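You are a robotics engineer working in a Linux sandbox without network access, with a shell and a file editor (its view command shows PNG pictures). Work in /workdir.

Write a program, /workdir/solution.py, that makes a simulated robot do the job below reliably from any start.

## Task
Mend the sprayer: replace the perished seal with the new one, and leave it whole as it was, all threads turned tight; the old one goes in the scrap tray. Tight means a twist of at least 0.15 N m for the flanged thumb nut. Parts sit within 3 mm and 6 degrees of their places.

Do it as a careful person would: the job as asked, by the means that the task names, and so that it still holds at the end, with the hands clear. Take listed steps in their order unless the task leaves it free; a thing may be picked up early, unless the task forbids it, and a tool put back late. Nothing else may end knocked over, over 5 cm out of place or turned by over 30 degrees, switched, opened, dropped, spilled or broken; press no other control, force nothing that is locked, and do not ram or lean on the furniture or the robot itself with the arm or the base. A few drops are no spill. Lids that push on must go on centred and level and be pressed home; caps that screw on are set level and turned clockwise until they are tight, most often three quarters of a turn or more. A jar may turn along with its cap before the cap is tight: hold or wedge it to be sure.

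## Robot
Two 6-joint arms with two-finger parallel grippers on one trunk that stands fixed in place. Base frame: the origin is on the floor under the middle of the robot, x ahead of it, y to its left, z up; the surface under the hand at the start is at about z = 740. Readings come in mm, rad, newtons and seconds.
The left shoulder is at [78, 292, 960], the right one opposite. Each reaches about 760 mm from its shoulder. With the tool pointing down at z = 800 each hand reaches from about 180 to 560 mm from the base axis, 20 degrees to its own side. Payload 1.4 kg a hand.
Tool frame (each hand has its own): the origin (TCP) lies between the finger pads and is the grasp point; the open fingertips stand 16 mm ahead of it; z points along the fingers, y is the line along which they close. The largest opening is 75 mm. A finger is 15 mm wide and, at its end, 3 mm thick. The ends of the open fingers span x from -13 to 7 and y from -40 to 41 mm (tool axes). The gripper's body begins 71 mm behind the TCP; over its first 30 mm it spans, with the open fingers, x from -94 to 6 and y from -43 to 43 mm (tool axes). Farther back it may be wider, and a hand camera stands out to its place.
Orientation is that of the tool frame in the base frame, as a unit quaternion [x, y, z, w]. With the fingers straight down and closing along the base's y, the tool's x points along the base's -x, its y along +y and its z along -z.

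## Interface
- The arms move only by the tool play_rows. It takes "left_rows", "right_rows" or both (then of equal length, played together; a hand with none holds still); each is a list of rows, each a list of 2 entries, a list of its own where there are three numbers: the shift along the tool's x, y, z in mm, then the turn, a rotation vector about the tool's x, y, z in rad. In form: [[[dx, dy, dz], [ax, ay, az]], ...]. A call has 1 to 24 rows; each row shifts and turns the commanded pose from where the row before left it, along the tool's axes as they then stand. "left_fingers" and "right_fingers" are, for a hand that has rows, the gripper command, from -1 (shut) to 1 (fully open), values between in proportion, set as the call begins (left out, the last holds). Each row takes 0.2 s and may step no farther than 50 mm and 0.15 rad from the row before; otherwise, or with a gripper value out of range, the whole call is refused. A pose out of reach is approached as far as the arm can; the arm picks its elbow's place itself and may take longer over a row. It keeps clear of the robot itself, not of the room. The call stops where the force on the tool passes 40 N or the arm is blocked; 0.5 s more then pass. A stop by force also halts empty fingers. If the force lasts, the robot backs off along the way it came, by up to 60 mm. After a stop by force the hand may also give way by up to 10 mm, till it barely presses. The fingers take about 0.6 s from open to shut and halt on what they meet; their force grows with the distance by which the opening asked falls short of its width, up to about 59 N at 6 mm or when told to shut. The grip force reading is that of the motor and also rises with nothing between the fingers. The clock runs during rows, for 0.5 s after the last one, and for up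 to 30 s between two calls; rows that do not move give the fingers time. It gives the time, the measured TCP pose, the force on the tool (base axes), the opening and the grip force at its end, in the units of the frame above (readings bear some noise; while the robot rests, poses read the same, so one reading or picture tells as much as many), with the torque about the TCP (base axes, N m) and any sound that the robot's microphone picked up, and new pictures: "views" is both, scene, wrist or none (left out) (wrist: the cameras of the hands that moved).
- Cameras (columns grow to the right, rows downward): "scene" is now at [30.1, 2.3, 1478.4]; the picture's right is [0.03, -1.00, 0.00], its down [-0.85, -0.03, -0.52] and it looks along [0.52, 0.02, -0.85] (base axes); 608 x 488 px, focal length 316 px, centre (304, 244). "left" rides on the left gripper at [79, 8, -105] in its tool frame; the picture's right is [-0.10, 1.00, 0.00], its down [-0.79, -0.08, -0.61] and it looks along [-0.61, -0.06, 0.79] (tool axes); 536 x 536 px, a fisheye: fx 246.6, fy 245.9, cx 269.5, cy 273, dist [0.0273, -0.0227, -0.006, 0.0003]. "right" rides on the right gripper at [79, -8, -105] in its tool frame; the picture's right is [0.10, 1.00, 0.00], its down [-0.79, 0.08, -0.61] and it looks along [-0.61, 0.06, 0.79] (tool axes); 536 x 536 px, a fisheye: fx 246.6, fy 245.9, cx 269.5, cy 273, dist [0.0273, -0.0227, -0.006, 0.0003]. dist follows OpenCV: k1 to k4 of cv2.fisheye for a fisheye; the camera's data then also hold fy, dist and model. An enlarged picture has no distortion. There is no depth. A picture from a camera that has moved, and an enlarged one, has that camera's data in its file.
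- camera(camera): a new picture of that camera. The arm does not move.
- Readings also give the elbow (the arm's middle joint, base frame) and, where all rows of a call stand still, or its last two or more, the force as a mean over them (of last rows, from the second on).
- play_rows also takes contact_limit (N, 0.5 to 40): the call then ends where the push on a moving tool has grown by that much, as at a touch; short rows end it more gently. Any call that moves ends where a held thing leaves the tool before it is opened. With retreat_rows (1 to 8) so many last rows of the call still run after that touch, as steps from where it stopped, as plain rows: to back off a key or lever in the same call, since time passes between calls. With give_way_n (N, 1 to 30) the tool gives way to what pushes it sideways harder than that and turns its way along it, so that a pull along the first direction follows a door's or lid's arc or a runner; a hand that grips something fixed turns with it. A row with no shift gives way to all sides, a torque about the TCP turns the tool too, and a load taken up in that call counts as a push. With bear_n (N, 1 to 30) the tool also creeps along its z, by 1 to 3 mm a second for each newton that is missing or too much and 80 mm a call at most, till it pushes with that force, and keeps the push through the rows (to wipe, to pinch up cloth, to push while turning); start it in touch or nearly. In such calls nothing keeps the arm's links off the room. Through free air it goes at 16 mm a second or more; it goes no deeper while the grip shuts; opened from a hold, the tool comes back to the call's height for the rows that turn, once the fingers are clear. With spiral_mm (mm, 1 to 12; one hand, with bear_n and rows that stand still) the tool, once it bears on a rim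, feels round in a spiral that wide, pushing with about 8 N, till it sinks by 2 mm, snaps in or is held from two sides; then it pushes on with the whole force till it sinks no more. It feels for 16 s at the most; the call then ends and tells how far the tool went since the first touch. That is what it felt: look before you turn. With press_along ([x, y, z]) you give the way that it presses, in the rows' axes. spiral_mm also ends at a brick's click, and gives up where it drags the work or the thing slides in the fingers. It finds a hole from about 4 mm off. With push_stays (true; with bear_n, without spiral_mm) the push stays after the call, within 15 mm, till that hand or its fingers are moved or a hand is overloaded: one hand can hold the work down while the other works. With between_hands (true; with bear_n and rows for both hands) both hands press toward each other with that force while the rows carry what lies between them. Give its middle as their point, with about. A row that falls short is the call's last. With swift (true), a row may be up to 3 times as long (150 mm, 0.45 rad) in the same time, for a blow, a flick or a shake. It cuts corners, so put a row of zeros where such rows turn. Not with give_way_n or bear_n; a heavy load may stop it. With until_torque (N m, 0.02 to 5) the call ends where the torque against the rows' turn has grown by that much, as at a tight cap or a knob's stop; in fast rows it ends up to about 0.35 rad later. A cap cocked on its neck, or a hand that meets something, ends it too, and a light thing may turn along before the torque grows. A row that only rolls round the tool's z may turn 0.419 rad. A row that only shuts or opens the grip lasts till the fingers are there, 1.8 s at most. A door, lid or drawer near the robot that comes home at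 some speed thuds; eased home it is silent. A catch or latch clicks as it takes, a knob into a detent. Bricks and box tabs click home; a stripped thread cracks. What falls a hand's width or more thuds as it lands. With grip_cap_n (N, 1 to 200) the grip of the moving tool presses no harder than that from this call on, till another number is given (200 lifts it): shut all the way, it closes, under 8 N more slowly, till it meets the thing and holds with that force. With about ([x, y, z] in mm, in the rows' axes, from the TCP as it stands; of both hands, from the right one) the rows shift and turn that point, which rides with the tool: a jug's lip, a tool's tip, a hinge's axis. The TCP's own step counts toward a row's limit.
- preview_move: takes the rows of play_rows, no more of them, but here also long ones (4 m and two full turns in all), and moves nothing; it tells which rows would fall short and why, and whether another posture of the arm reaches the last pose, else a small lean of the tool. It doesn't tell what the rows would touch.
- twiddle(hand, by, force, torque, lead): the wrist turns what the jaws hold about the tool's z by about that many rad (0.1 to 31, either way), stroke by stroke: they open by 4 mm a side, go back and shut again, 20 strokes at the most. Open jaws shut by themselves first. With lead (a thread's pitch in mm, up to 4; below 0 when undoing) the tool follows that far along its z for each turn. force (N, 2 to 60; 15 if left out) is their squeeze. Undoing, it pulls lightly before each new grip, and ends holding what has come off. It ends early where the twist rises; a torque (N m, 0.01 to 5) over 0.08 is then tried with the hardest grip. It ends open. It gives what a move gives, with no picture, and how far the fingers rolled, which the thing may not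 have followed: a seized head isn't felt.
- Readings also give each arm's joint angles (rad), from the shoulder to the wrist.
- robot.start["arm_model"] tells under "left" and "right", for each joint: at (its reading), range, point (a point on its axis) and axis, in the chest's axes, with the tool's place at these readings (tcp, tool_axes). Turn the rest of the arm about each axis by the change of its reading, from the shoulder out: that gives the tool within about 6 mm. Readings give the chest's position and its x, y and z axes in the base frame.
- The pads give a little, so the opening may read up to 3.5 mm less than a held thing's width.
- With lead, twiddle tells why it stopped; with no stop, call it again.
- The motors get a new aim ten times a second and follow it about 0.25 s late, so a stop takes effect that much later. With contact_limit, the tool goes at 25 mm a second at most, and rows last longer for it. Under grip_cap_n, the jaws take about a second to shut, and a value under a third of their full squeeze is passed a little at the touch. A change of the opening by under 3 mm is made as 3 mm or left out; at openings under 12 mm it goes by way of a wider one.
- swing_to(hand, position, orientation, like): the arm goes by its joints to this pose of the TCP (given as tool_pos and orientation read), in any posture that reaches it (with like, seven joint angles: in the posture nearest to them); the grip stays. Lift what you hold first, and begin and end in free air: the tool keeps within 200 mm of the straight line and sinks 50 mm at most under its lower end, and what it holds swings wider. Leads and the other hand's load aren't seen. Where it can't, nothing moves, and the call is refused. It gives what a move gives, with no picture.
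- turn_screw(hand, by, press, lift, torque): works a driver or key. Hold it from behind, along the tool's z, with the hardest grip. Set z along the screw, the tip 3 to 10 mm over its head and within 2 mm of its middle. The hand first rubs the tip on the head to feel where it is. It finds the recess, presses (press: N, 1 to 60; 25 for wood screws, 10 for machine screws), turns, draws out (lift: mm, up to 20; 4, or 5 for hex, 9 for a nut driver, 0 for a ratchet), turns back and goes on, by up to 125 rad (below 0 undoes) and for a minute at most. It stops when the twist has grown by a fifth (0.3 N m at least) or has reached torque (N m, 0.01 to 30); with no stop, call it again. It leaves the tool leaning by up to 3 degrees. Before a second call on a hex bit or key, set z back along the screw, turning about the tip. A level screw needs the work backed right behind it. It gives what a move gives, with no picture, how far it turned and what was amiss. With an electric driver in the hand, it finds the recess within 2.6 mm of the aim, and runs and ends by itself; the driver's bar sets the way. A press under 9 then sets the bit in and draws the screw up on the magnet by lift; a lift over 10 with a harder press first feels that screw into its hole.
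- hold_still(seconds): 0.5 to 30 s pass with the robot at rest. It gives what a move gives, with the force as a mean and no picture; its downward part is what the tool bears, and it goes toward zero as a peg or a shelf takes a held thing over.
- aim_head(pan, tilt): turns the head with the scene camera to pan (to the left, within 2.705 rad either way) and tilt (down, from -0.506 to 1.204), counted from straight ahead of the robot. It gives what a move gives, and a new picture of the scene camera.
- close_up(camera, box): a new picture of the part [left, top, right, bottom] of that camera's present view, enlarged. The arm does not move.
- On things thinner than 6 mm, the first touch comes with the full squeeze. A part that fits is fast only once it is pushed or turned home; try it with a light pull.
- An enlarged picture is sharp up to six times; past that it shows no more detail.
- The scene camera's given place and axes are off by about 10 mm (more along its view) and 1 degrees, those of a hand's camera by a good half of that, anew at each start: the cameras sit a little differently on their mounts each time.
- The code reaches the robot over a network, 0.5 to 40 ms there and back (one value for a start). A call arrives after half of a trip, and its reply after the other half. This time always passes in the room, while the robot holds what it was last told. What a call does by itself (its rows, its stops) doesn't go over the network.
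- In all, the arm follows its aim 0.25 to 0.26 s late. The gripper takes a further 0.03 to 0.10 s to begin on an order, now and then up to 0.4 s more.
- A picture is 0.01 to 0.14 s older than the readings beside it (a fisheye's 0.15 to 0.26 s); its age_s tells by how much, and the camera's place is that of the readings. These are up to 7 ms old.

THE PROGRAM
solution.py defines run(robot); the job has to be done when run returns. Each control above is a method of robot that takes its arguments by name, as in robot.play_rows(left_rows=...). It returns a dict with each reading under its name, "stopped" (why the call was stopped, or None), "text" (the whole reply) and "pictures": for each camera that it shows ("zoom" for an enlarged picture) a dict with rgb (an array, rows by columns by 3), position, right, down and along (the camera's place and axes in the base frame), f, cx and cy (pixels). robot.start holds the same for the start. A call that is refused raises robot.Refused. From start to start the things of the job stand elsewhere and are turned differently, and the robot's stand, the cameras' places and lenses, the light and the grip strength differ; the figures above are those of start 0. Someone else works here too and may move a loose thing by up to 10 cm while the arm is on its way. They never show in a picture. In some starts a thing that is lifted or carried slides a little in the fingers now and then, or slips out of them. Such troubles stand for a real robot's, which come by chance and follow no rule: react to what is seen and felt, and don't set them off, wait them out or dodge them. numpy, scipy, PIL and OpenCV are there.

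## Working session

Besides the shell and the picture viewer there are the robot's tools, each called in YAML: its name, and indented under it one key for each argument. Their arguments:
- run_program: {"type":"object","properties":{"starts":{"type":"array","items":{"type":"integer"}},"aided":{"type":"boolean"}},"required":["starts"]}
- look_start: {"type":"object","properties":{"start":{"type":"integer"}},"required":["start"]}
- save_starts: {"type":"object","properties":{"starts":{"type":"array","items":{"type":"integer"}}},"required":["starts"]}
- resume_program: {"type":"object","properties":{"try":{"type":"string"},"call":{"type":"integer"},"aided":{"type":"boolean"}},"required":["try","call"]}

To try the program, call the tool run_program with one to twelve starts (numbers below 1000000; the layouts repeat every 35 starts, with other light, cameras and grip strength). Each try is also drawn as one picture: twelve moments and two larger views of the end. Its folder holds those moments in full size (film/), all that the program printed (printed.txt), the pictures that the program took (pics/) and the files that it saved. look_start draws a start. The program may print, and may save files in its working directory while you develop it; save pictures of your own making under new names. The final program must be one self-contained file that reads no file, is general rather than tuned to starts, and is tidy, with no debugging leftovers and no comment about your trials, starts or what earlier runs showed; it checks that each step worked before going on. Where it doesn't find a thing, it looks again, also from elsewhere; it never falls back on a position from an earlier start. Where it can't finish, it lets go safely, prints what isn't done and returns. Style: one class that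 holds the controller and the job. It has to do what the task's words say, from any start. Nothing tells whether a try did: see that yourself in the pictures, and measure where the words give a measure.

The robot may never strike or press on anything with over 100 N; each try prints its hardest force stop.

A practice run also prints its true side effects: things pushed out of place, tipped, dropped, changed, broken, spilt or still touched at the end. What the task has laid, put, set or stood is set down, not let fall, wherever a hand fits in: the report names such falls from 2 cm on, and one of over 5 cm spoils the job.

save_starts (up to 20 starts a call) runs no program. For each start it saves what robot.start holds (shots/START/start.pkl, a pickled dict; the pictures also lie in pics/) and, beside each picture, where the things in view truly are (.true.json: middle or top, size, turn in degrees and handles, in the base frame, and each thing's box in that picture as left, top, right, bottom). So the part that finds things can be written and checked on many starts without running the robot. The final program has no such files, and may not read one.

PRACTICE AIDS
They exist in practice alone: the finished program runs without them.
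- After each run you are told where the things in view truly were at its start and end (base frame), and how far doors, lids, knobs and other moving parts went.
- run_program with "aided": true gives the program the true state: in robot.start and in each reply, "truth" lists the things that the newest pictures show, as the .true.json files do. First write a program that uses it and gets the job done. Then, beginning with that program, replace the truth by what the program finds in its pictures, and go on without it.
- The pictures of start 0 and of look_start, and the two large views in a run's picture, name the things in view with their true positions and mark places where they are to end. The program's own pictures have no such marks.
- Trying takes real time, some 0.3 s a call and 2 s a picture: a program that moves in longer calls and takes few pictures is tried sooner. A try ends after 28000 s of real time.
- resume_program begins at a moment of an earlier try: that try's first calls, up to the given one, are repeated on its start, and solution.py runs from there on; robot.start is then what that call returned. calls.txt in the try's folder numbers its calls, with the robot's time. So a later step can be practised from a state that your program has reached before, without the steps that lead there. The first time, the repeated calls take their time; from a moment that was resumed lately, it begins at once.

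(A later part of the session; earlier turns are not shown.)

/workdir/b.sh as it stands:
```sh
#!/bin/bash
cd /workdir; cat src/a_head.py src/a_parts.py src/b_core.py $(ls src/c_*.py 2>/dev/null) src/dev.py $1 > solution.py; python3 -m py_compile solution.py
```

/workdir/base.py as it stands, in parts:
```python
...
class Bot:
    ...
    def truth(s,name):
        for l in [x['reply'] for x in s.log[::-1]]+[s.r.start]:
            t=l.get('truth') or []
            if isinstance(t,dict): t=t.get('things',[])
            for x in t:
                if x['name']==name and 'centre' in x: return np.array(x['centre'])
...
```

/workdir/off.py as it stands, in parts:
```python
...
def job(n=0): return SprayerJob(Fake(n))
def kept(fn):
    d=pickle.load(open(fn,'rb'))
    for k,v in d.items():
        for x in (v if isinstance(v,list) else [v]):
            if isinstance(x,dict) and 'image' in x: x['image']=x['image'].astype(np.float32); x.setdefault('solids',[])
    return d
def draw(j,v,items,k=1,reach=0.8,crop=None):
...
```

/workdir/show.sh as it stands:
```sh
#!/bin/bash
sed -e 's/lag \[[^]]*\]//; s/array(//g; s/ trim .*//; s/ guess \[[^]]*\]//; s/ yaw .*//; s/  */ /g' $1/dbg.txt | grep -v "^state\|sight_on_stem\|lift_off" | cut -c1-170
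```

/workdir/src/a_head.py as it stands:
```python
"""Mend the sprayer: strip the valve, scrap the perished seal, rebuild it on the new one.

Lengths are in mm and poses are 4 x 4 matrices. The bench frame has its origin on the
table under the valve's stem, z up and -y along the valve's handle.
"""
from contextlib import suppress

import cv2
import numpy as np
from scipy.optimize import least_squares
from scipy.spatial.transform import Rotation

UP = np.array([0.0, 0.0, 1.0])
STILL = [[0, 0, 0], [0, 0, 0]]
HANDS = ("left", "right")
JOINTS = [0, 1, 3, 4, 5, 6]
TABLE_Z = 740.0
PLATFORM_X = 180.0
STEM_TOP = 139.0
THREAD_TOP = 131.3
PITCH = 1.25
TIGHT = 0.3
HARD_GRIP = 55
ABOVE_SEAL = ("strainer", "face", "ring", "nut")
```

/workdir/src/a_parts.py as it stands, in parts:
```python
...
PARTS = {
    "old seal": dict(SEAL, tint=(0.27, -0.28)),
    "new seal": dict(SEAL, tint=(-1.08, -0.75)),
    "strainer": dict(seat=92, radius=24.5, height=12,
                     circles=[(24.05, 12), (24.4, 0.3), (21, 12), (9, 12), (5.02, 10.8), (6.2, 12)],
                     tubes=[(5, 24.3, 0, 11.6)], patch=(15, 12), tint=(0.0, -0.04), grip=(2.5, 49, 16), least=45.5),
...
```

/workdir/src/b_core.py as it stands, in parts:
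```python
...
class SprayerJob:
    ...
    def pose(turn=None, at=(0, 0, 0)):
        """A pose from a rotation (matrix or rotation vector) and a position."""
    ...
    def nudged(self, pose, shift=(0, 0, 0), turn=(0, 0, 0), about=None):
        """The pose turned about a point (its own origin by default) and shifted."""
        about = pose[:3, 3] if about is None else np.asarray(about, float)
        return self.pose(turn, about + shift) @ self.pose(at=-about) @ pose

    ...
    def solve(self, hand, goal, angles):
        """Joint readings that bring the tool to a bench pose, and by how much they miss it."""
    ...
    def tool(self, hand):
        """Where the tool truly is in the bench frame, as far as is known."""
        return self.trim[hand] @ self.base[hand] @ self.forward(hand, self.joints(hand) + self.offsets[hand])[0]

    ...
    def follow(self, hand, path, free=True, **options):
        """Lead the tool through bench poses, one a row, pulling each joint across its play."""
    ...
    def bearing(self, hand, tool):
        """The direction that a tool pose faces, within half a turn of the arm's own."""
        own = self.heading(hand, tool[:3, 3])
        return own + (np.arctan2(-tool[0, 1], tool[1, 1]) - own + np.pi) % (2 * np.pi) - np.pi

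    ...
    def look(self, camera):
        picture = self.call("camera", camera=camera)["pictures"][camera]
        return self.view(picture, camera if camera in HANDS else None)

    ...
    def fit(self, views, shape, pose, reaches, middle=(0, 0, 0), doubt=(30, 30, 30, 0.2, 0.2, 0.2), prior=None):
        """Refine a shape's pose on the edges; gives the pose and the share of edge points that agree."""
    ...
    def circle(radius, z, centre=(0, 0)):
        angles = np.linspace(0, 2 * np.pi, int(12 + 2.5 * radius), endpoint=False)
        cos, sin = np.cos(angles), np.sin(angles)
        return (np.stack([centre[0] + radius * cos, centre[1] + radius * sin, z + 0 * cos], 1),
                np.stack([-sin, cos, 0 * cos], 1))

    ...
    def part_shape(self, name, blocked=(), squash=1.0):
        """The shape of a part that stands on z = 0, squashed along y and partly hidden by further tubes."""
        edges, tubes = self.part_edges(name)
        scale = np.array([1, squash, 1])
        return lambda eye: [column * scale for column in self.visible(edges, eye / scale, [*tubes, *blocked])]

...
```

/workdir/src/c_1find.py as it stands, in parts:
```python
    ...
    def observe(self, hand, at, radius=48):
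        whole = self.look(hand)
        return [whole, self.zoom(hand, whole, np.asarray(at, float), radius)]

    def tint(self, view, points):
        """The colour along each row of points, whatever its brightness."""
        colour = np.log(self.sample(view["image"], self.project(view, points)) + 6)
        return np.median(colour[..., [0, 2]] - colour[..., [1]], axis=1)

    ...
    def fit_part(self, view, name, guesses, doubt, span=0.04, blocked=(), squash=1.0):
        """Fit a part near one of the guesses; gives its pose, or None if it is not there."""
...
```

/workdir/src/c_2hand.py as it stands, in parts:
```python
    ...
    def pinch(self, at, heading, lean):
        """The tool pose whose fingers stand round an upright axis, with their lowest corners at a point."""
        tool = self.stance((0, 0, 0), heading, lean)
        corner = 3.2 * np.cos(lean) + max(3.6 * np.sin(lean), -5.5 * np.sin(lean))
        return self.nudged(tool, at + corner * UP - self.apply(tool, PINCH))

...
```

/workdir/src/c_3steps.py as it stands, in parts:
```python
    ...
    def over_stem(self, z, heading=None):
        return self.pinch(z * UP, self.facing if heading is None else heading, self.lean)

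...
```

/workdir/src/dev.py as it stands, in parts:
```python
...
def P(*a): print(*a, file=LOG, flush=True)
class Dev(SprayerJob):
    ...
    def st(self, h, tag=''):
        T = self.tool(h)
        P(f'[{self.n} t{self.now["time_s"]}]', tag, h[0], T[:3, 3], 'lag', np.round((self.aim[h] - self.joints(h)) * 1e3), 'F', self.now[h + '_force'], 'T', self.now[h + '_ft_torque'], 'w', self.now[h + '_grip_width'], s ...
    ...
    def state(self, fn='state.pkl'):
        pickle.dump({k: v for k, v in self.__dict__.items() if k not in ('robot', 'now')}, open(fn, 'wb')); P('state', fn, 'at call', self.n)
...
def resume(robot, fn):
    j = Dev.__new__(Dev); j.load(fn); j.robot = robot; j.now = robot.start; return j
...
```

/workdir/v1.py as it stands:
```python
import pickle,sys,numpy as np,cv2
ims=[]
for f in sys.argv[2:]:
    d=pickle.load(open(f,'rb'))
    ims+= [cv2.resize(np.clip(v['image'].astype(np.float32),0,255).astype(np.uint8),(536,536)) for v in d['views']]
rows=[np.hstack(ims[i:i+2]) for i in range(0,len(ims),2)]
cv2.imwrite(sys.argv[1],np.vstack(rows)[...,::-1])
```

```bash
cd /workdir && for r in 024_start0 024_start2 024_start26 025_start42 025_start48 025_start58; do echo == $r; ./show.sh runs/$r | grep -B4 -A3 "left the tool" | cut -c1-190; done; grep -c "left the tool" runs/01[6-9]*/dbg.txt runs/02[0-3]*/dbg.txt | grep -v ":0"; for r in 027_start58 027_start70; do grep -A40 "take_lying . *nut\|take_lying left nut" runs/$r/dbg.txt | head -12 | cut -c1-200;  grep -B4 "take_lying left nut" runs/$r/dbg.txt | cut -c1-200; done
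```

```text
== 024_start0
 [488] stand l True n1 q0.85 [-0.11 0.52 -0.19 0.01 0. -0.04]
[480-492 t726.4] thread_on -> True
[492-495 t729.4] lower left . -> -1.3
[480-495 t729.4] put_on nut -> None
 STOPPED 496 play_rows stopped in row 7 (left hand): the held thing left the tool; the commanded pose is now the measured one
[496 t732.2] swing z138.3 to 1.15 at 0.40 False l [ 19.74 5.45 155.05] F [0.5, 0.2, -0.1] T [0.01, -0.03, 0.0] w 0.0 45.3
[497 t736.8] swing z136.3 to -2.05 at -2.06 True l [ 12.64 -6.13 158.99] F [0.1, -0.7, 0.1] T [-0.01, -0.05, 0.0] w 0.0 45.2
 twist 0.0 at -2.06 w 0.0
== 024_start2
[60 t110.2] swing z133.3 to 0.60 at 0.61 True l [ -2.53 -0.75 150.03] F [-2.9, 3.0, -1.8] T [-0.06, -0.11, 0.0] w 26.6 34.3
[63 t117.8] fingers 0 34 l [ -0.11 4.86 150.88] F [-4.3, 1.0, 0.9] T [-0.01, -0.2, 0.03] w 26.6 30.1
[64 t121.7] swing z133.7 to 0.60 at 0.61 True l [ -1.88 -0.3 151.11] F [-5.5, 5.4, -1.5] T [-0.21, -0.23, -0.04] w 26.6 30.0
[70 t131.4] fingers 0 34 l [ -0.8 5.67 147.66] F [1.4, 0.7, 0.0] T [0.01, 0.02, 0.03] w 44.5 30.7
 STOPPED 74 play_rows stopped in row 2 (left hand): the held thing left the tool; the commanded pose is now the measured one
[77 t139.1] fingers 0 34 l [ -0.99 4.05 162.98] F [-2.6, 0.9, 3.9] T [-0.03, 0.02, 0.0] w 25.8 29.3
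[78 t143.1] swing z134.2 to 0.60 at 0.60 True l [ -2.34 -0.62 163.32] F [-0.9, 0.9, 1.6] T [0.06, 0.07, -0.03] w 25.8 29.9
[83 t151.6] fingers 0 34 l [ -0.27 4.17 151.45] F [-0.3, 0.2, 0.2] T [0.0, -0.1, 0.05] w 26.6 33.8
== 024_start26
 [182] fit strainer q0.85 ([ 0.3 , -0.27, 91.55]), [ 0.61, -0.32])) true [0.0, 0.0, 92.0] tilt 0
 [182] stand l True n1 q0.79 [-0.64 0.5 0.73 -0.01 -0.06 0.01]
[185 t332.4] fingers 0 16 l [ -2.24 1.4 109.31] F [-0.4, 0.7, 0.6] T [0.0, -0.01, 0.0] w 48.1 14.0
 [188] fit strainer q0.94 ([ 0.04, 0.7 , 154.82]), [ 0.49, -0.48])) true [0.0, 1.0, 154.0] tilt 0
 STOPPED 193 play_rows stopped in row 7 (left hand): the held thing left the tool; the commanded pose is now the measured one
[195 t347.9] LOCATE strainer l [-108.94 3.73 170.94] F [0.1, -0.3, -0.3] T [-0.01, 0.02, -0.01] w 66.1 0.0
 true [-135.0, -25.0, 0.0] tilt 0
[197-197 t347.9] spot . strainer [-112.39, 1.73, 4.0] . -> [-134.7, -24.3, 3.5]
== 025_start42
 [132] fit nut q0.95 ([ -1.01, 1.18, 133.2 ]), [1.22, 1.31])) true [0.0, 0.0, 132.0] tilt 0
[27-132 t288.6] unscrew 124.28 -> None
 STOPPED 136 play_rows stopped in row 21 (right hand): the force on the tool passed its limit at 44 N (the readings are from after the stop); the commanded pose is now th
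 STOPPED 138 play_rows stopped in row 19 (right hand): the force on the tool passed its limit at 47 N (the readings are from after the stop); the commanded pose is now th
 STOPPED 139 play_rows stopped in row 5 (right hand): the held thing left the tool; the commanded pose is now the measured one
[141 t304.5] LOCATE nut r [-56.16 23.76 176. ] F [2.8, 2.5, 0.2] T [-0.02, 0.01, 0.01] w 45.3 0.0
 true [6.0, -1.0, 132.0] tilt 0
[143-143 t304.5] spot . nut [-46.9, 23.17, 4.0] . -> None
== 025_start48
[27-149 t301.6] unscrew 124.21 -> None
 STOPPED 154 play_rows stopped in row 2 (left hand): the force on the tool passed its limit at 44 N (the readings are from after the stop); the commanded pose is now the 
 STOPPED 156 play_rows stopped in row 10 (left hand): the force on the tool passed its limit at 46 N (the readings are from after the stop); the commanded pose is now the
 STOPPED 158 play_rows stopped in row 11 (left hand): the force on the tool passed its limit at 45 N (the readings are from after the stop); the commanded pose is now the
 STOPPED 161 play_rows stopped in row 13 (left hand): the held thing left the tool; the commanded pose is now the measured one
Traceback (most recent call last):
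 File "solution.py", line 1323, in persist
 if step(name):
== 025_start58
 STOPPED 118 play_rows stopped in row 22 (left hand): the force on the tool passed its limit at 43 N (the readings are from after the stop); the commanded pose is now the
 STOPPED 120 play_rows stopped in row 11 (left hand): the force on the tool passed its limit at 42 N (the readings are from after the stop); the commanded pose is now the
 STOPPED 122 play_rows stopped in row 12 (left hand): the force on the tool passed its limit at 41 N (the readings are from after the stop); the commanded pose is now the
 STOPPED 127 play_rows stopped in row 12 (left hand): the force on the tool passed its limit at 42 N (the readings are from after the stop); the commanded pose is now the
 STOPPED 128 play_rows stopped in row 4 (left hand): the held thing left the tool; the commanded pose is now the measured one
Traceback (most recent call last):
 File "solution.py", line 1323, in persist
 if step(name):
runs/016_start14/dbg.txt:3
runs/017_start14/dbg.txt:1
runs/018_start14/dbg.txt:3
runs/019_start14/dbg.txt:1
[455-468 t640.7] take_lying left nut 0.27 -> True
[455-468 t640.7] fetch nut left 0.27 -> None
   [472] fit nut q0.93 (array([ -2.13,   1.28, 161.3 ]), array([ 1.4 , -0.09])) guess [ -0.18   0.49 159.47] true [-4.0, 0.0, 163.0] tilt 0 yaw -165.0
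   [472] stand l True n13 q0.81 [-0.27 -2.97  1.55  0.03  0.09 -0.01] trim [ 1.38 -2.59  0.82]
   [478] fit nut q0.87 (array([  2.44,  -2.01, 143.88]), array([-0.38,  0.02])) guess [ -0.17  -0.69 145.7 ] true [-2.0, 2.0, 146.0] tilt 1 yaw -161.0
   [478] stand l True n1 q0.79 [-0.8   1.31  0.1  -0.02  0.03 -0.03] trim [ 0.82 -0.88  0.68]
   [491] fit nut q0.91 (array([ -2.84,   1.17, 140.48]), array([-1.88,  0.3 ])) guess [ -0.18  -0.28 143.63] true [-4.0, 3.0, 141.0] tilt 4 yaw -158.0
   [491] stand l True n1 q0.80 [ 0.43 -0.09  0.2  -0.01 -0.02  0.01] trim [ 1.16 -0.96  0.84]
[468-495 t673.7] thread_on -> True
[495-498 t676.7] lower left . -> -0.3
[468-498 t676.7] put_on nut -> None
state st0498_screw_on.pkl at call 498
choose left 0.27 [-2.   1.1] -0.4 stem [510.35 100.5  740.  ]
   [461] fit nut q0.96 (array([ -88.02, -121.16,   -3.71]), array([0.23, 0.33])) guess [ -90.08 -119.23   -0.77] true [-86.0, -111.0, 0.0] tilt 0 yaw 134.0
[465 t638.9] fingers 0 34 l [ -88.76 -119.05   20.81] lag [-1.  9.  9. -8. -3. -4.] F [-0.6, 1.4, 1.1] T [0.0, 0.05, -0.01] w 26.7 30.6
   [468] fit nut q0.93 (array([ -87.6 , -119.96,   17.11]), array([0.15, 0.05])) guess [ -87.09 -119.7    17.  ] true [-87.0, -111.0, 19.0] tilt 0 yaw 134.0
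[455-468 t640.7] take_lying left nut 0.27 -> True
[531-544 t728.8] take_lying left nut 0.18 -> True
[531-544 t728.8] fetch nut left 0.18 -> None
   [548] fit nut q0.92 (array([ -1.78,   1.34, 159.91]), array([ 1.49, -0.88])) guess [  0.35   0.09 158.32] true [-2.0, 0.0, 160.0] tilt 0 yaw -77.0
   [548] stand l True n1 q0.80 [-0.38 -1.77  0.25  0.01 -0.01 -0.05] trim [-0.59 -0.76 -0.25]
   [554] fit nut q0.88 (array([ -1.38,   0.87, 142.39]), array([-0.57,  0.09])) guess [ -1.07   0.51 143.09] true [-2.0, 2.0, 142.0] tilt 2 yaw -72.0
   [554] stand l True n1 q0.78 [-0.27  0.36 -0.25  0.01 -0.02 -0.02] trim [-0.69 -0.05 -0.51]
[544-558 t743.0] thread_on -> True
[558-561 t745.8] lower left . -> -0.4
[544-561 t745.8] put_on nut -> None
state st0561_screw_on.pkl at call 561
  STOPPED 562 play_rows stopped in row 8 (left hand): the held thing left the tool; the commanded pose is now the measured one
[562 t748.6] swing z138.3 to 1.15 at 0.43 False l [ 18.     5.2  160.36] lag [0. 0. 0. 0. 0. 0.] F [-0.3, 0.1, -0.2] T [-0.01, -0.05, -0.01] w 0.0 45.2
choose left 0.18 [-2.05  1.15] -0.45 stem [455.28 115.22 740.  ]
   [537] fit nut q0.92 (array([-114.4 ,  -84.16,   -2.09]), array([-0.13,  0.39])) guess [-111.82  -82.19   -0.75] true [-111.0, -81.0, 0.0] tilt 0 yaw -120.0
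[541 t727.1] fingers 0 34 l [-115.36  -84.12   21.73] lag [-0. 23. -2. -8.  6. -3.] F [0.1, 0.8, 3.1] T [-0.01, 0.09, 0.01] w 26.9 34.1
   [544] fit nut q0.89 (array([-113.23,  -84.95,   22.41]), array([-0.42,  0.15])) guess [-111.98  -83.99   21.01] true [-111.0, -82.0, 23.0] tilt 0 yaw -120.0
[531-544 t728.8] take_lying left nut 0.18 -> True
```

```bash
cd /workdir && cat > e17.py <<'E'
def run(robot):
    j=resume(robot,'/workdir/runs/027_start70/st0561_screw_on.pkl'); h=j.hand
    try:
        def rep(tag,pic=False):
            if pic: j.look('scene')
            t=j.truth.get('flanged thumb nut',{})
            j.st(h,tag+' at %.2f'%j.bearing(h,j.tool(h)))
            if pic: P('     ',j.tr('nut'))
        rep('start',True); j.observe(h,135*UP,40)
        start=j.bearing(h,j.tool(h))
        for i,a in enumerate(np.arange(start+0.13,1.15,0.13)):
            j.follow(h,[j.over_stem(138.3,a)],free=False)
            rep('aim %.2f'%a,True)
            if i%2==0: j.observe(h,135*UP,40)
    except Exception:
        P(traceback.format_exc())
    j.state()
E
./b.sh e17.py
```

```text
(no output)
```

resume_program:
  try: "027_start70"
  call: 561
  aided: true

```text
start 70: the program ran to its end; ended at 756 s after 39 calls; force stops 0; side effects: sh nut is still touched; picture: runs/028_start70/film.png
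truly, at the start (base frame, mm): new seal middle [433.0, 291.0, 753.0], turned -33.0 degrees; gauze strainer middle [465.0, 111.0, 838.0], turned -90.0 degrees; spray face middle [465.0, 111.0, 854.0], turned -90.0 degrees; bumper ring middle [465.0, 111.0, 859.0], turned -90.0 degrees; flanged thumb nut middle [465.0, 111.0, 874.0], turned -90.0 degrees; perished seal middle [465.0, 111.0, 827.0], turned -90.0 degrees; scrap tray top [465.0, -210.0, 744.0], turned 67.0 degrees; scrap tray middle [465.0, -210.0, 755.0], turned -113.0 degrees; yellow spares board middle [420.0, 322.0, 744.0], turned -91.0 degrees; green water glass middle [502.0, -584.0, 784.0], turned 90.0 degrees; spray valve stand middle [465.0, 90.0, 809.0], turned -90.0 degrees; red coffee beaker middle [600.0, -584.0, 782.0], turned 90.0 degrees; red coffee beaker middle [502.0, -664.0, 782.0], turned 90.0 degrees; amber water glass middle [698.0, -584.0, 781.0], turned 90.0 degrees; white drip tray middle [600.0, -664.0, 746.0], turned -90.0 degrees
truly, at the end (base frame, mm): new seal middle [464.0, 111.0, 827.0], turned -56.0 degrees; gauze strainer middle [464.0, 111.0, 838.0], turned -125.0 degrees; spray face middle [465.0, 111.0, 854.0], turned -100.0 degrees; bumper ring middle [465.0, 111.0, 859.0], turned -84.0 degrees; flanged thumb nut middle [465.0, 110.0, 884.0], turned 15.0 degrees; perished seal middle [463.0, -213.0, 749.0], turned 130.0 degrees; scrap tray top [465.0, -210.0, 744.0], turned 67.0 degrees; spray valve stand middle [465.0, 90.0, 809.0], turned -90.0 degrees; yellow spares board middle [420.0, 322.0, 744.0], turned -91.0 degrees; leaflet middle [771.0, 33.0, 873.0], turned -84.0 degrees; green water glass middle [502.0, -584.0, 784.0], turned 90.0 degrees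; scrap tray middle [465.0, -210.0, 755.0], turned -113.0 degrees; red coffee beaker middle [502.0, -664.0, 782.0], turned 90.0 degrees; red coffee beaker middle [600.0, -584.0, 782.0], turned 90.0 degrees
```

```bash
cd /workdir && cat runs/028_start70/dbg.txt | cut -c1-220; ls runs/028_start70/k; python3 v1.py /tmp/a.png $(ls runs/028_start70/k/* | sed -n '1p;5p')
```

```text
[562 t745.8] start at -0.46 l [  1.51  -0.95 152.88] lag [ -1.  22. -29.  11.   8.  -1.] F [-2.6, 0.6, -2.0] T [0.04, -0.19, -0.02] w 26.4 32.3
      true [0.0, 0.0, 132.0] tilt 0 yaw -72.0
[566 t746.7] aim -0.33 at -0.37 l [  1.76  -1.   153.96] lag [  1.  -9. -21.  27.  22.  54.] F [2.7, -0.9, -4.7] T [-0.21, 0.15, -0.5] w 26.6 33.4
      true [0.0, 0.0, 132.0] tilt 0 yaw -70.0
[570 t747.5] aim -0.20 at -0.20 l [  2.02  -0.84 154.68] lag [ -3.  -1. -21.  25.   3.   8.] F [2.1, -0.4, -0.7] T [0.0, -0.03, -0.06] w 26.6 32.9
      true [0.0, 0.0, 133.0] tilt 1 yaw -60.0
[572 t748.3] aim -0.07 at -0.07 l [  2.26  -0.19 154.53] lag [ -2.   3. -19.  25.   5.  10.] F [1.7, -1.1, -0.4] T [0.0, -0.02, -0.04] w 26.6 33.1
      true [0.0, 0.0, 133.0] tilt 0 yaw -52.0
[576 t749.2] aim 0.06 at 0.06 l [  1.97  -0.1  154.06] lag [ -2.   2. -21.  24.  -0.  11.] F [0.1, 1.6, -1.5] T [0.0, 0.0, -0.03] w 26.6 32.4
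      true [0.0, 0.0, 133.0] tilt 1 yaw -45.0
[578 t750.0] aim 0.19 at 0.20 l [  2.16   0.13 154.53] lag [ -2.   1. -24.  25.  -3.   7.] F [1.7, -1.7, -0.2] T [-0.01, 0.01, -0.01] w 26.6 33.2
      true [0.0, 0.0, 133.0] tilt 1 yaw -37.0
[582 t750.9] aim 0.32 at 0.33 l [  1.68   0.53 154.08] lag [ -2.  10. -31.  23.  -4.   7.] F [-0.7, 0.6, -0.7] T [0.01, -0.01, -0.04] w 26.6 32.9
      true [0.0, 0.0, 133.0] tilt 1 yaw -30.0
[584 t751.6] aim 0.45 at 0.46 l [  1.82   1.04 154.32] lag [  0.   9. -32.  22.  -3.   7.] F [0.5, 0.8, -1.3] T [-0.01, -0.04, 0.01] w 26.6 33.3
      true [0.0, 0.0, 133.0] tilt 0 yaw -22.0
[588 t752.7] aim 0.58 at 0.59 l [  1.58   1.32 156.37] lag [  0.  11. -23.  10.  -9.   5.] F [-4.4, 2.2, -1.0] T [-0.04, -0.03, 0.0] w 26.6 33.3
      true [0.0, -1.0, 136.0] tilt 1 yaw -14.0
[590 t753.5] aim 0.71 at 0.72 l [  0.95   1.91 153.87] lag [  1.  11. -13.  19. -14.   7.] F [2.9, -0.4, -0.3] T [0.01, -0.03, -0.04] w 26.6 32.5
      true [0.0, 0.0, 133.0] tilt 1 yaw -7.0
[594 t754.4] aim 0.84 at 0.84 l [  1.15   1.56 156.17] lag [  3.  15. -26.  11. -10.  13.] F [-0.8, 1.2, -1.6] T [0.07, -0.05, 0.0] w 26.6 33.0
      true [0.0, -1.0, 135.0] tilt 0 yaw 0.0
[596 t755.1] aim 0.97 at 0.98 l [ -0.2    1.09 155.23] lag [  2.  17. -16.  10. -11.   7.] F [-0.9, 1.7, -1.7] T [0.04, -0.03, -0.03] w 26.6 32.8
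      true [0.0, -1.0, 134.0] tilt 0 yaw 8.0
[600 t756.0] aim 1.10 at 1.10 l [  0.29   2.17 154.99] lag [  3.  14. -20.   3. -10.  13.] F [-2.8, 1.2, -0.8] T [0.02, -0.05, -0.05] w 26.6 33.0
      true [0.0, -1.0, 134.0] tilt 1 yaw 15.0
state state.pkl at call 600
0564_obs.pkl
0568_obs.pkl
0574_obs.pkl
0580_obs.pkl
0586_obs.pkl
0592_obs.pkl
0598_obs.pkl
```

View /tmp/a.png

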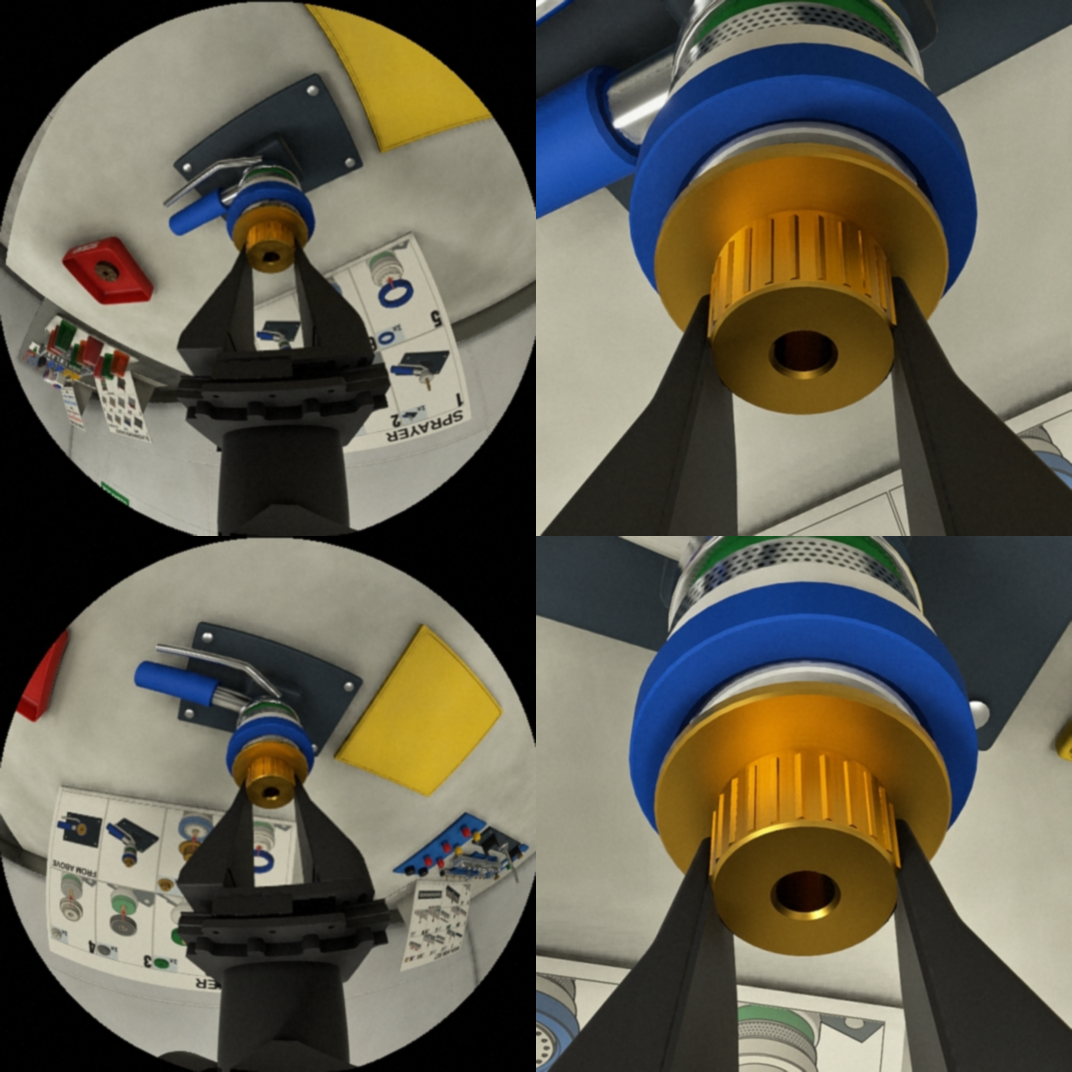

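```bash
cd /workdir && cat ed.py; cat > m1.py <<'E'
from off import *
import itertools
j=job(0)
def margin(h,T):
    best=None
    for seed in (j.arm[h]['at'],):
        a,m=j.solve(h,T,seed)
    lo,hi=j.arm[h]['range'].T
    return (np.minimum(a-lo,hi-a).min() if m<0.5 else -1),a
res=[]
FL=j.pose((np.pi,0,0),(0,0,20))
for x,z,tilt,yaw,rg,rt in itertools.product((330,380,430),(200,260),(0,0.3,-0.3),(0,),(-0.8,0,0.8,1.57,-1.57),(-1.57,1.57)):
    # part frame: z axis from giver(left) to taker(right) = -y ; x axis down (so that heading 0 puts the camera up)
    R=np.array([[0,1,0],[0,0,-1],[-1,0,0]],float)
    M=j.pose((-tilt,0,0),(x,10,z))@j.pose(R)
    Tg=M@j.pose(rg*UP)@FL@j.pinch(13*UP,0,0.18)
    Tt=M@j.pinch(7*UP,rg+rt,0.18); Tt2=M@j.pinch(60*UP,rg+rt,0.18); Tg2=j.nudged(Tg,-50*M[:3,2])
    ms=[margin('left',Tg),margin('left',Tg2),margin('right',Tt),margin('right',Tt2)]
    res.append((min(m[0] for m in ms),x,z,tilt,rg,rt,ms[0][1],ms[2][1]))
res.sort(key=lambda r:-r[0])
for r in res[:25]: print(np.round(r[0],2),*r[1:])
E
python3 m1.py
cat > m2.py <<'E'
from off import *
j=job(0)
d=kept('runs/027_start102/k/0486_obs.pkl'); v=d['views'][1]
PARTS['un']=dict(PARTS['nut'],circles=[(23.5,19.8),(23.5,17.6),(4.3,19.1),(5.24,20)],tubes=[(4.3,23.5,17.6,20),(4.3,14,0.4,18.5)],patch=(14,20))
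sh=j.part_shape('un')
T=j.fit_part(v,'un',[j.pose(at=(-109.5,77,4))],(30,30,10,.1,.1,.01),0.1)
print(T, j.fit([v],sh,T,(0.5,),10*UP)[1], j.tint(v,(T[:3,3]+j.circle(14,20)[0])[None]))
cv2.imwrite('/tmp/a.png',draw(j,v,[(sh,T)],2)[...,::-1])
E
python3 m2.py
```

```text
def sub(fn,a,b):
    fn='/workdir/src/'+fn; s=open(fn).read(); assert s.count(a)==1,(fn,a,s.count(a)); open(fn,'w').write(s.replace(a,b))
def between(fn,a,b,new):
    fn='/workdir/src/'+fn; s=open(fn).read(); i=s.index(a); k=s.index(b,i) if b else len(s); open(fn,'w').write(s[:i]+new+s[k:])
-1 330 200 0 -0.8 -1.57 [ 0.37  0.64  2.56 -1.13  0.27  2.02] [ 0.41  0.59  2.71 -1.5   0.31 -0.37]
-1 330 200 0 -0.8 1.57 [ 0.37  0.64  2.56 -1.13  0.27  2.02] [ 0.39  0.52  2.55 -1.24  0.53  2.02]
-1 330 200 0 0 -1.57 [ 0.37  0.5   2.55 -1.02  0.41  2.02] [ 0.38  1.32  2.57 -1.5   0.07  2.02]
-1 330 200 0 0 1.57 [ 0.37  0.5   2.55 -1.02  0.41  2.02] [ 0.39  0.57  2.54 -1.5   0.57  1.57]
-1 330 200 0 0.8 -1.57 [ 0.37  0.51  2.55 -1.24  0.52  2.02] [ 0.39  0.65  2.55 -1.15  0.29  2.02]
-1 330 200 0 0.8 1.57 [ 0.37  0.51  2.55 -1.24  0.52  2.02] [ 0.39  0.6   2.57 -1.5   0.53  1.  ]
-1 330 200 0 1.57 -1.57 [ 0.37  0.56  2.55 -1.5   0.55  1.57] [ 0.39  0.52  2.54 -1.04  0.43  2.02]
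-1 330 200 0 1.57 1.57 [ 0.37  0.56  2.55 -1.5   0.55  1.57] [ 0.4   0.6   2.65 -1.5   0.44  0.4 ]
-1 330 200 0 -1.57 -1.57 [ 0.37  1.27  2.57 -1.5   0.07  2.02] [ 0.4   0.6   2.65 -1.5   0.44  0.4 ]
-1 330 200 0 -1.57 1.57 [ 0.37  1.27  2.57 -1.5   0.07  2.02] [ 0.39  0.52  2.54 -1.04  0.43  2.02]
-1 330 200 0.3 -0.8 -1.57 [ 0.46  1.05  2.95 -1.5   0.42 -1.64] [ 0.45  0.11  2.5  -0.55  0.36 -1.21]
-1 330 200 0.3 -0.8 1.57 [ 0.46  1.05  2.95 -1.5   0.42 -1.64] [ 0.41  0.2   2.41 -0.32  0.68  1.73]
-1 330 200 0.3 0 -1.57 [ 0.37  1.38  2.61 -1.5   0.13  2.02] [ 0.41  0.24  2.59 -0.29  0.37  2.02]
-1 330 200 0.3 0 1.57 [ 0.37  1.38  2.61 -1.5   0.13  2.02] [ 0.41  0.2   2.44 -0.58  0.66  1.11]
-1 330 200 0.3 0.8 -1.57 [ 0.37  1.03  2.57 -1.5   0.39  2.02] [ 0.41  0.2   2.43 -0.02  0.5   2.02]
-1 330 200 0.3 0.8 1.57 [ 0.37  1.03  2.57 -1.5   0.39  2.02] [ 0.43  0.19  2.48 -0.78  0.57  0.48]
-1 330 200 0.3 1.57 -1.57 [ 0.39  1.01  2.8  -1.5   0.63  2.02] [ 0.41  0.19  2.4  -0.1   0.62  2.02]
-1 330 200 0.3 1.57 1.57 [ 0.39  1.01  2.8  -1.5   0.63  2.02] [ 0.44  0.16  2.51 -0.82  0.46 -0.25]
-1 330 200 0.3 -1.57 -1.57 [ 0.37  1.55  1.25  0.75  0.08 -0.7 ] [ 0.44  0.16  2.51 -0.82  0.45 -0.25]
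-1 330 200 0.3 -1.57 1.57 [ 0.37  1.55  1.25  0.75  0.08 -0.7 ] [ 0.41  0.19  2.4  -0.1   0.62  2.02]
-1 330 200 -0.3 -0.8 -1.57 [0.39 0.2  2.43 0.01 0.49 2.02] [ 0.45  0.84  3.01 -1.5   0.56  0.24]
-1 330 200 -0.3 -0.8 1.57 [0.39 0.2  2.43 0.01 0.49 2.02] [ 0.39  1.04  2.55 -1.5   0.4   2.02]
-1 330 200 -0.3 0 -1.57 [ 0.39  0.19  2.4  -0.09  0.61  2.02] [ 0.4   1.43  1.45  0.44  0.08 -0.58]
-1 330 200 -0.3 0 1.57 [ 0.39  0.19  2.4  -0.09  0.61  2.02] [ 0.41  1.02  2.79 -1.5   0.66  2.02]
-1 330 200 -0.3 0.8 -1.57 [ 0.39  0.2   2.42 -0.33  0.67  1.68] [ 0.39  1.6   2.52 -1.5   0.07  2.02]
[[   1.      0.01    0.   -112.17]
 [  -0.01    1.     -0.     74.47]
 [  -0.      0.      1.     -3.23]
 [   0.      0.      0.      1.  ]] 0.896774193548387 [[ 0.29 -1.08]]
```

View /tmp/a.png

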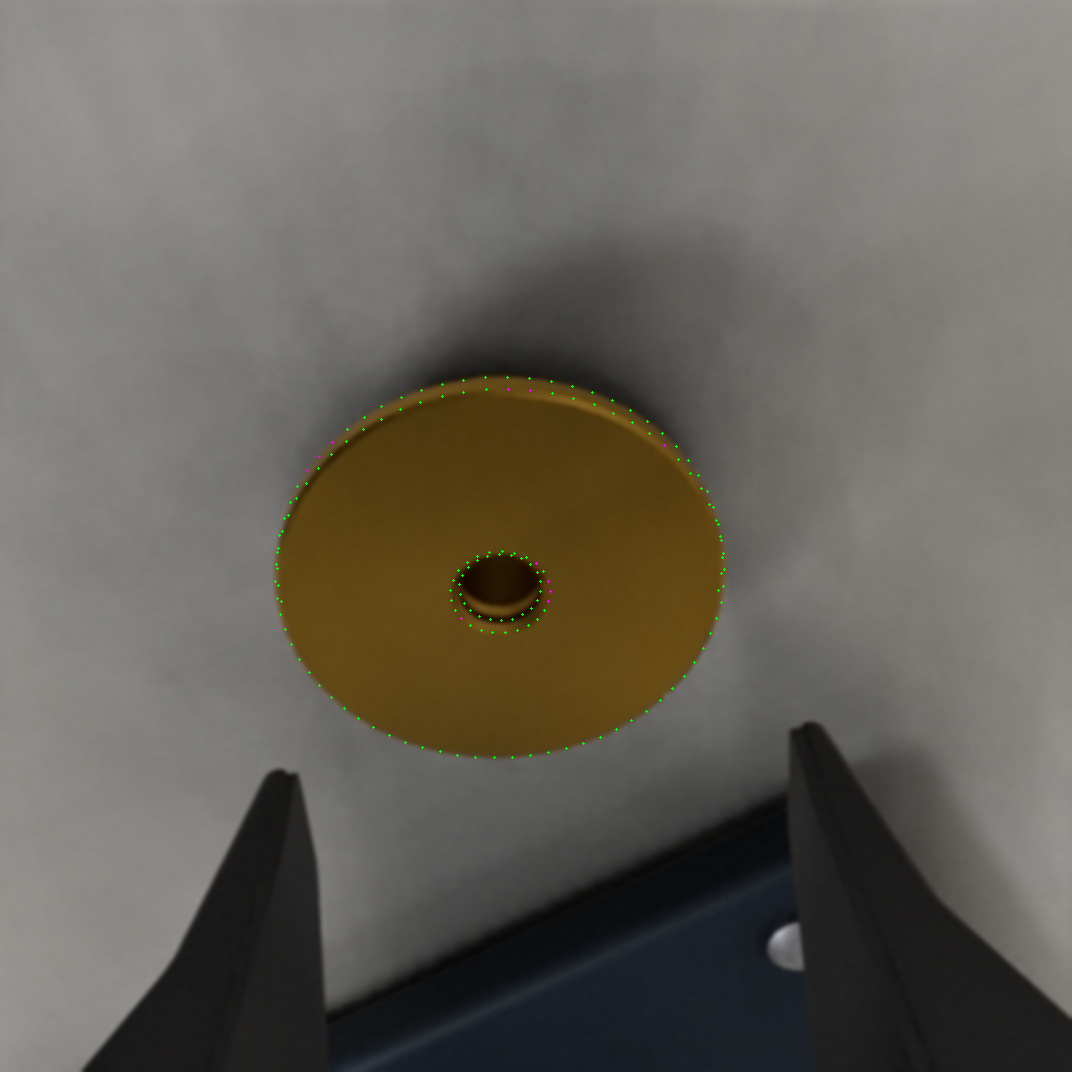

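```bash
cd /workdir && cat > m1.py <<'E'
from off import *
import itertools
j=job(0)
def margin(h,T):
    a,m=j.solve(h,T,j.arm[h]['at'])
    lo,hi=j.arm[h]['range'].T
    return (np.minimum(a-lo,hi-a).min() if m<0.5 else -1),a
res=[]
FL=j.pose((np.pi,0,0),(0,0,20))
for x,z,tilt,rg,rt in itertools.product((280,330,380,430),(200,260,320),(0,),(-1.57,-1.2,-0.8,-0.4,0,0.4,0.8,1.2,1.57),(-1.57,1.57,-1.2,1.2)):
    R=np.array([[0,-1,0],[0,0,-1],[1,0,0]],float)
    M=j.pose((-tilt,0,0),(x,10,z))@j.pose(R)
    Tg=M@j.pose(rg*UP)@FL@j.pinch(13*UP,0,0.18)
    Tt=M@j.pinch(7*UP,rg+rt,0.18); Tt2=M@j.pinch(60*UP,rg+rt,0.18); Tg2=j.nudged(Tg,-50*M[:3,2])
    ms=[margin('left',Tg),margin('left',Tg2),margin('right',Tt),margin('right',Tt2)]
    res.append((min(m[0] for m in ms),x,z,tilt,rg,rt,ms[0][1],ms[2][1]))
res.sort(key=lambda r:-r[0])
print(np.linalg.det(R))
for r in res[:25]: print(np.round(r[0],2),*r[1:])
E
python3 m1.py
```

```text
1.0
0.17 280 320 0 -0.8 -1.2 [ 0.44 -0.09  2.65 -1.21  0.59  1.  ] [ 0.46 -0.12  2.61 -0.79  0.63  1.89]
0.17 430 320 0 -0.8 -1.2 [ 0.28  0.41  2.07 -1.21  0.43  1.09] [ 0.29  0.37  2.03 -0.66  0.46  1.84]
0.13 330 320 0 -0.8 -1.2 [ 0.37  0.09  2.48 -1.25  0.52  1.03] [ 0.39  0.05  2.44 -0.78  0.56  1.87]
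0.13 380 320 0 -0.8 -1.2 [ 0.32  0.25  2.28 -1.25  0.47  1.06] [ 0.33  0.21  2.24 -0.73  0.5   1.86]
-1 280 200 0 -1.57 -1.57 [ 0.44  0.51  2.75 -1.5   0.62  1.57] [ 0.46  0.48  2.73 -1.26  0.49  2.02]
-1 280 200 0 -1.57 1.57 [ 0.44  0.51  2.75 -1.5   0.62  1.57] [ 0.48  0.51  2.88 -1.5   0.51  0.33]
-1 280 200 0 -1.57 -1.2 [ 0.44  0.51  2.75 -1.5   0.62  1.57] [ 0.46  0.46  2.74 -1.3   0.55  2.02]
-1 280 200 0 -1.57 1.2 [ 0.44  0.51  2.75 -1.5   0.62  1.57] [ 0.47  0.52  2.84 -1.5   0.56  0.65]
-1 280 200 0 -1.2 -1.57 [ 0.44  0.52  2.77 -1.5   0.61  1.3 ] [ 0.46  0.46  2.74 -1.3   0.55  2.02]
-1 280 200 0 -1.2 1.57 [ 0.44  0.52  2.77 -1.5   0.61  1.3 ] [ 0.49  0.5   2.92 -1.5   0.45 -0.02]
-1 280 200 0 -1.2 -1.2 [ 0.44  0.52  2.77 -1.5   0.61  1.3 ] [ 0.46  0.46  2.74 -1.39  0.6   2.02]
-1 280 200 0 -1.2 1.2 [ 0.44  0.52  2.77 -1.5   0.61  1.3 ] [ 0.48  0.51  2.88 -1.5   0.51  0.33]
-1 280 200 0 -0.8 -1.57 [ 0.44  0.52  2.8  -1.5   0.59  1.  ] [ 0.46  0.46  2.74 -1.4   0.6   2.02]
-1 280 200 0 -0.8 1.57 [ 0.44  0.52  2.8  -1.5   0.59  1.  ] [ 0.5   0.5   2.93 -1.5   0.39 -0.46]
-1 280 200 0 -0.8 -1.2 [ 0.44  0.52  2.8  -1.5   0.59  1.  ] [ 0.46  0.49  2.73 -1.5   0.63  1.89]
-1 280 200 0 -0.8 1.2 [ 0.44  0.52  2.8  -1.5   0.59  1.  ] [ 0.49  0.5   2.92 -1.5   0.45 -0.05]
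-1 280 200 0 -0.4 -1.57 [ 0.45  0.52  2.85 -1.5   0.54  0.68] [ 0.46  0.49  2.73 -1.5   0.63  1.87]
-1 280 200 0 -0.4 1.57 [ 0.45  0.52  2.85 -1.5   0.54  0.68] [ 0.5   0.51  2.9  -1.5   0.34 -0.98]
-1 280 200 0 -0.4 -1.2 [ 0.45  0.52  2.85 -1.5   0.54  0.68] [ 0.46  0.51  2.74 -1.5   0.64  1.59]
-1 280 200 0 -0.4 1.2 [ 0.45  0.52  2.85 -1.5   0.54  0.68] [ 0.5   0.5   2.93 -1.5   0.39 -0.5 ]
-1 280 200 0 0 -1.57 [ 0.46  0.51  2.9  -1.5   0.49  0.35] [ 0.46  0.51  2.74 -1.5   0.64  1.57]
-1 280 200 0 0 1.57 [ 0.46  0.51  2.9  -1.5   0.49  0.35] [ 0.43  1.39  2.96 -1.5   0.07  2.02]
-1 280 200 0 0 -1.2 [ 0.46  0.51  2.9  -1.5   0.49  0.35] [ 0.46  0.52  2.76 -1.5   0.63  1.29]
-1 280 200 0 0 1.2 [ 0.46  0.51  2.9  -1.5   0.49  0.35] [ 0.5   0.51  2.9  -1.5   0.34 -1.02]
-1 280 200 0 0.4 -1.57 [ 0.47  0.5   2.94 -1.5   0.43 -0.03] [ 0.46  0.52  2.76 -1.5   0.63  1.27]
```

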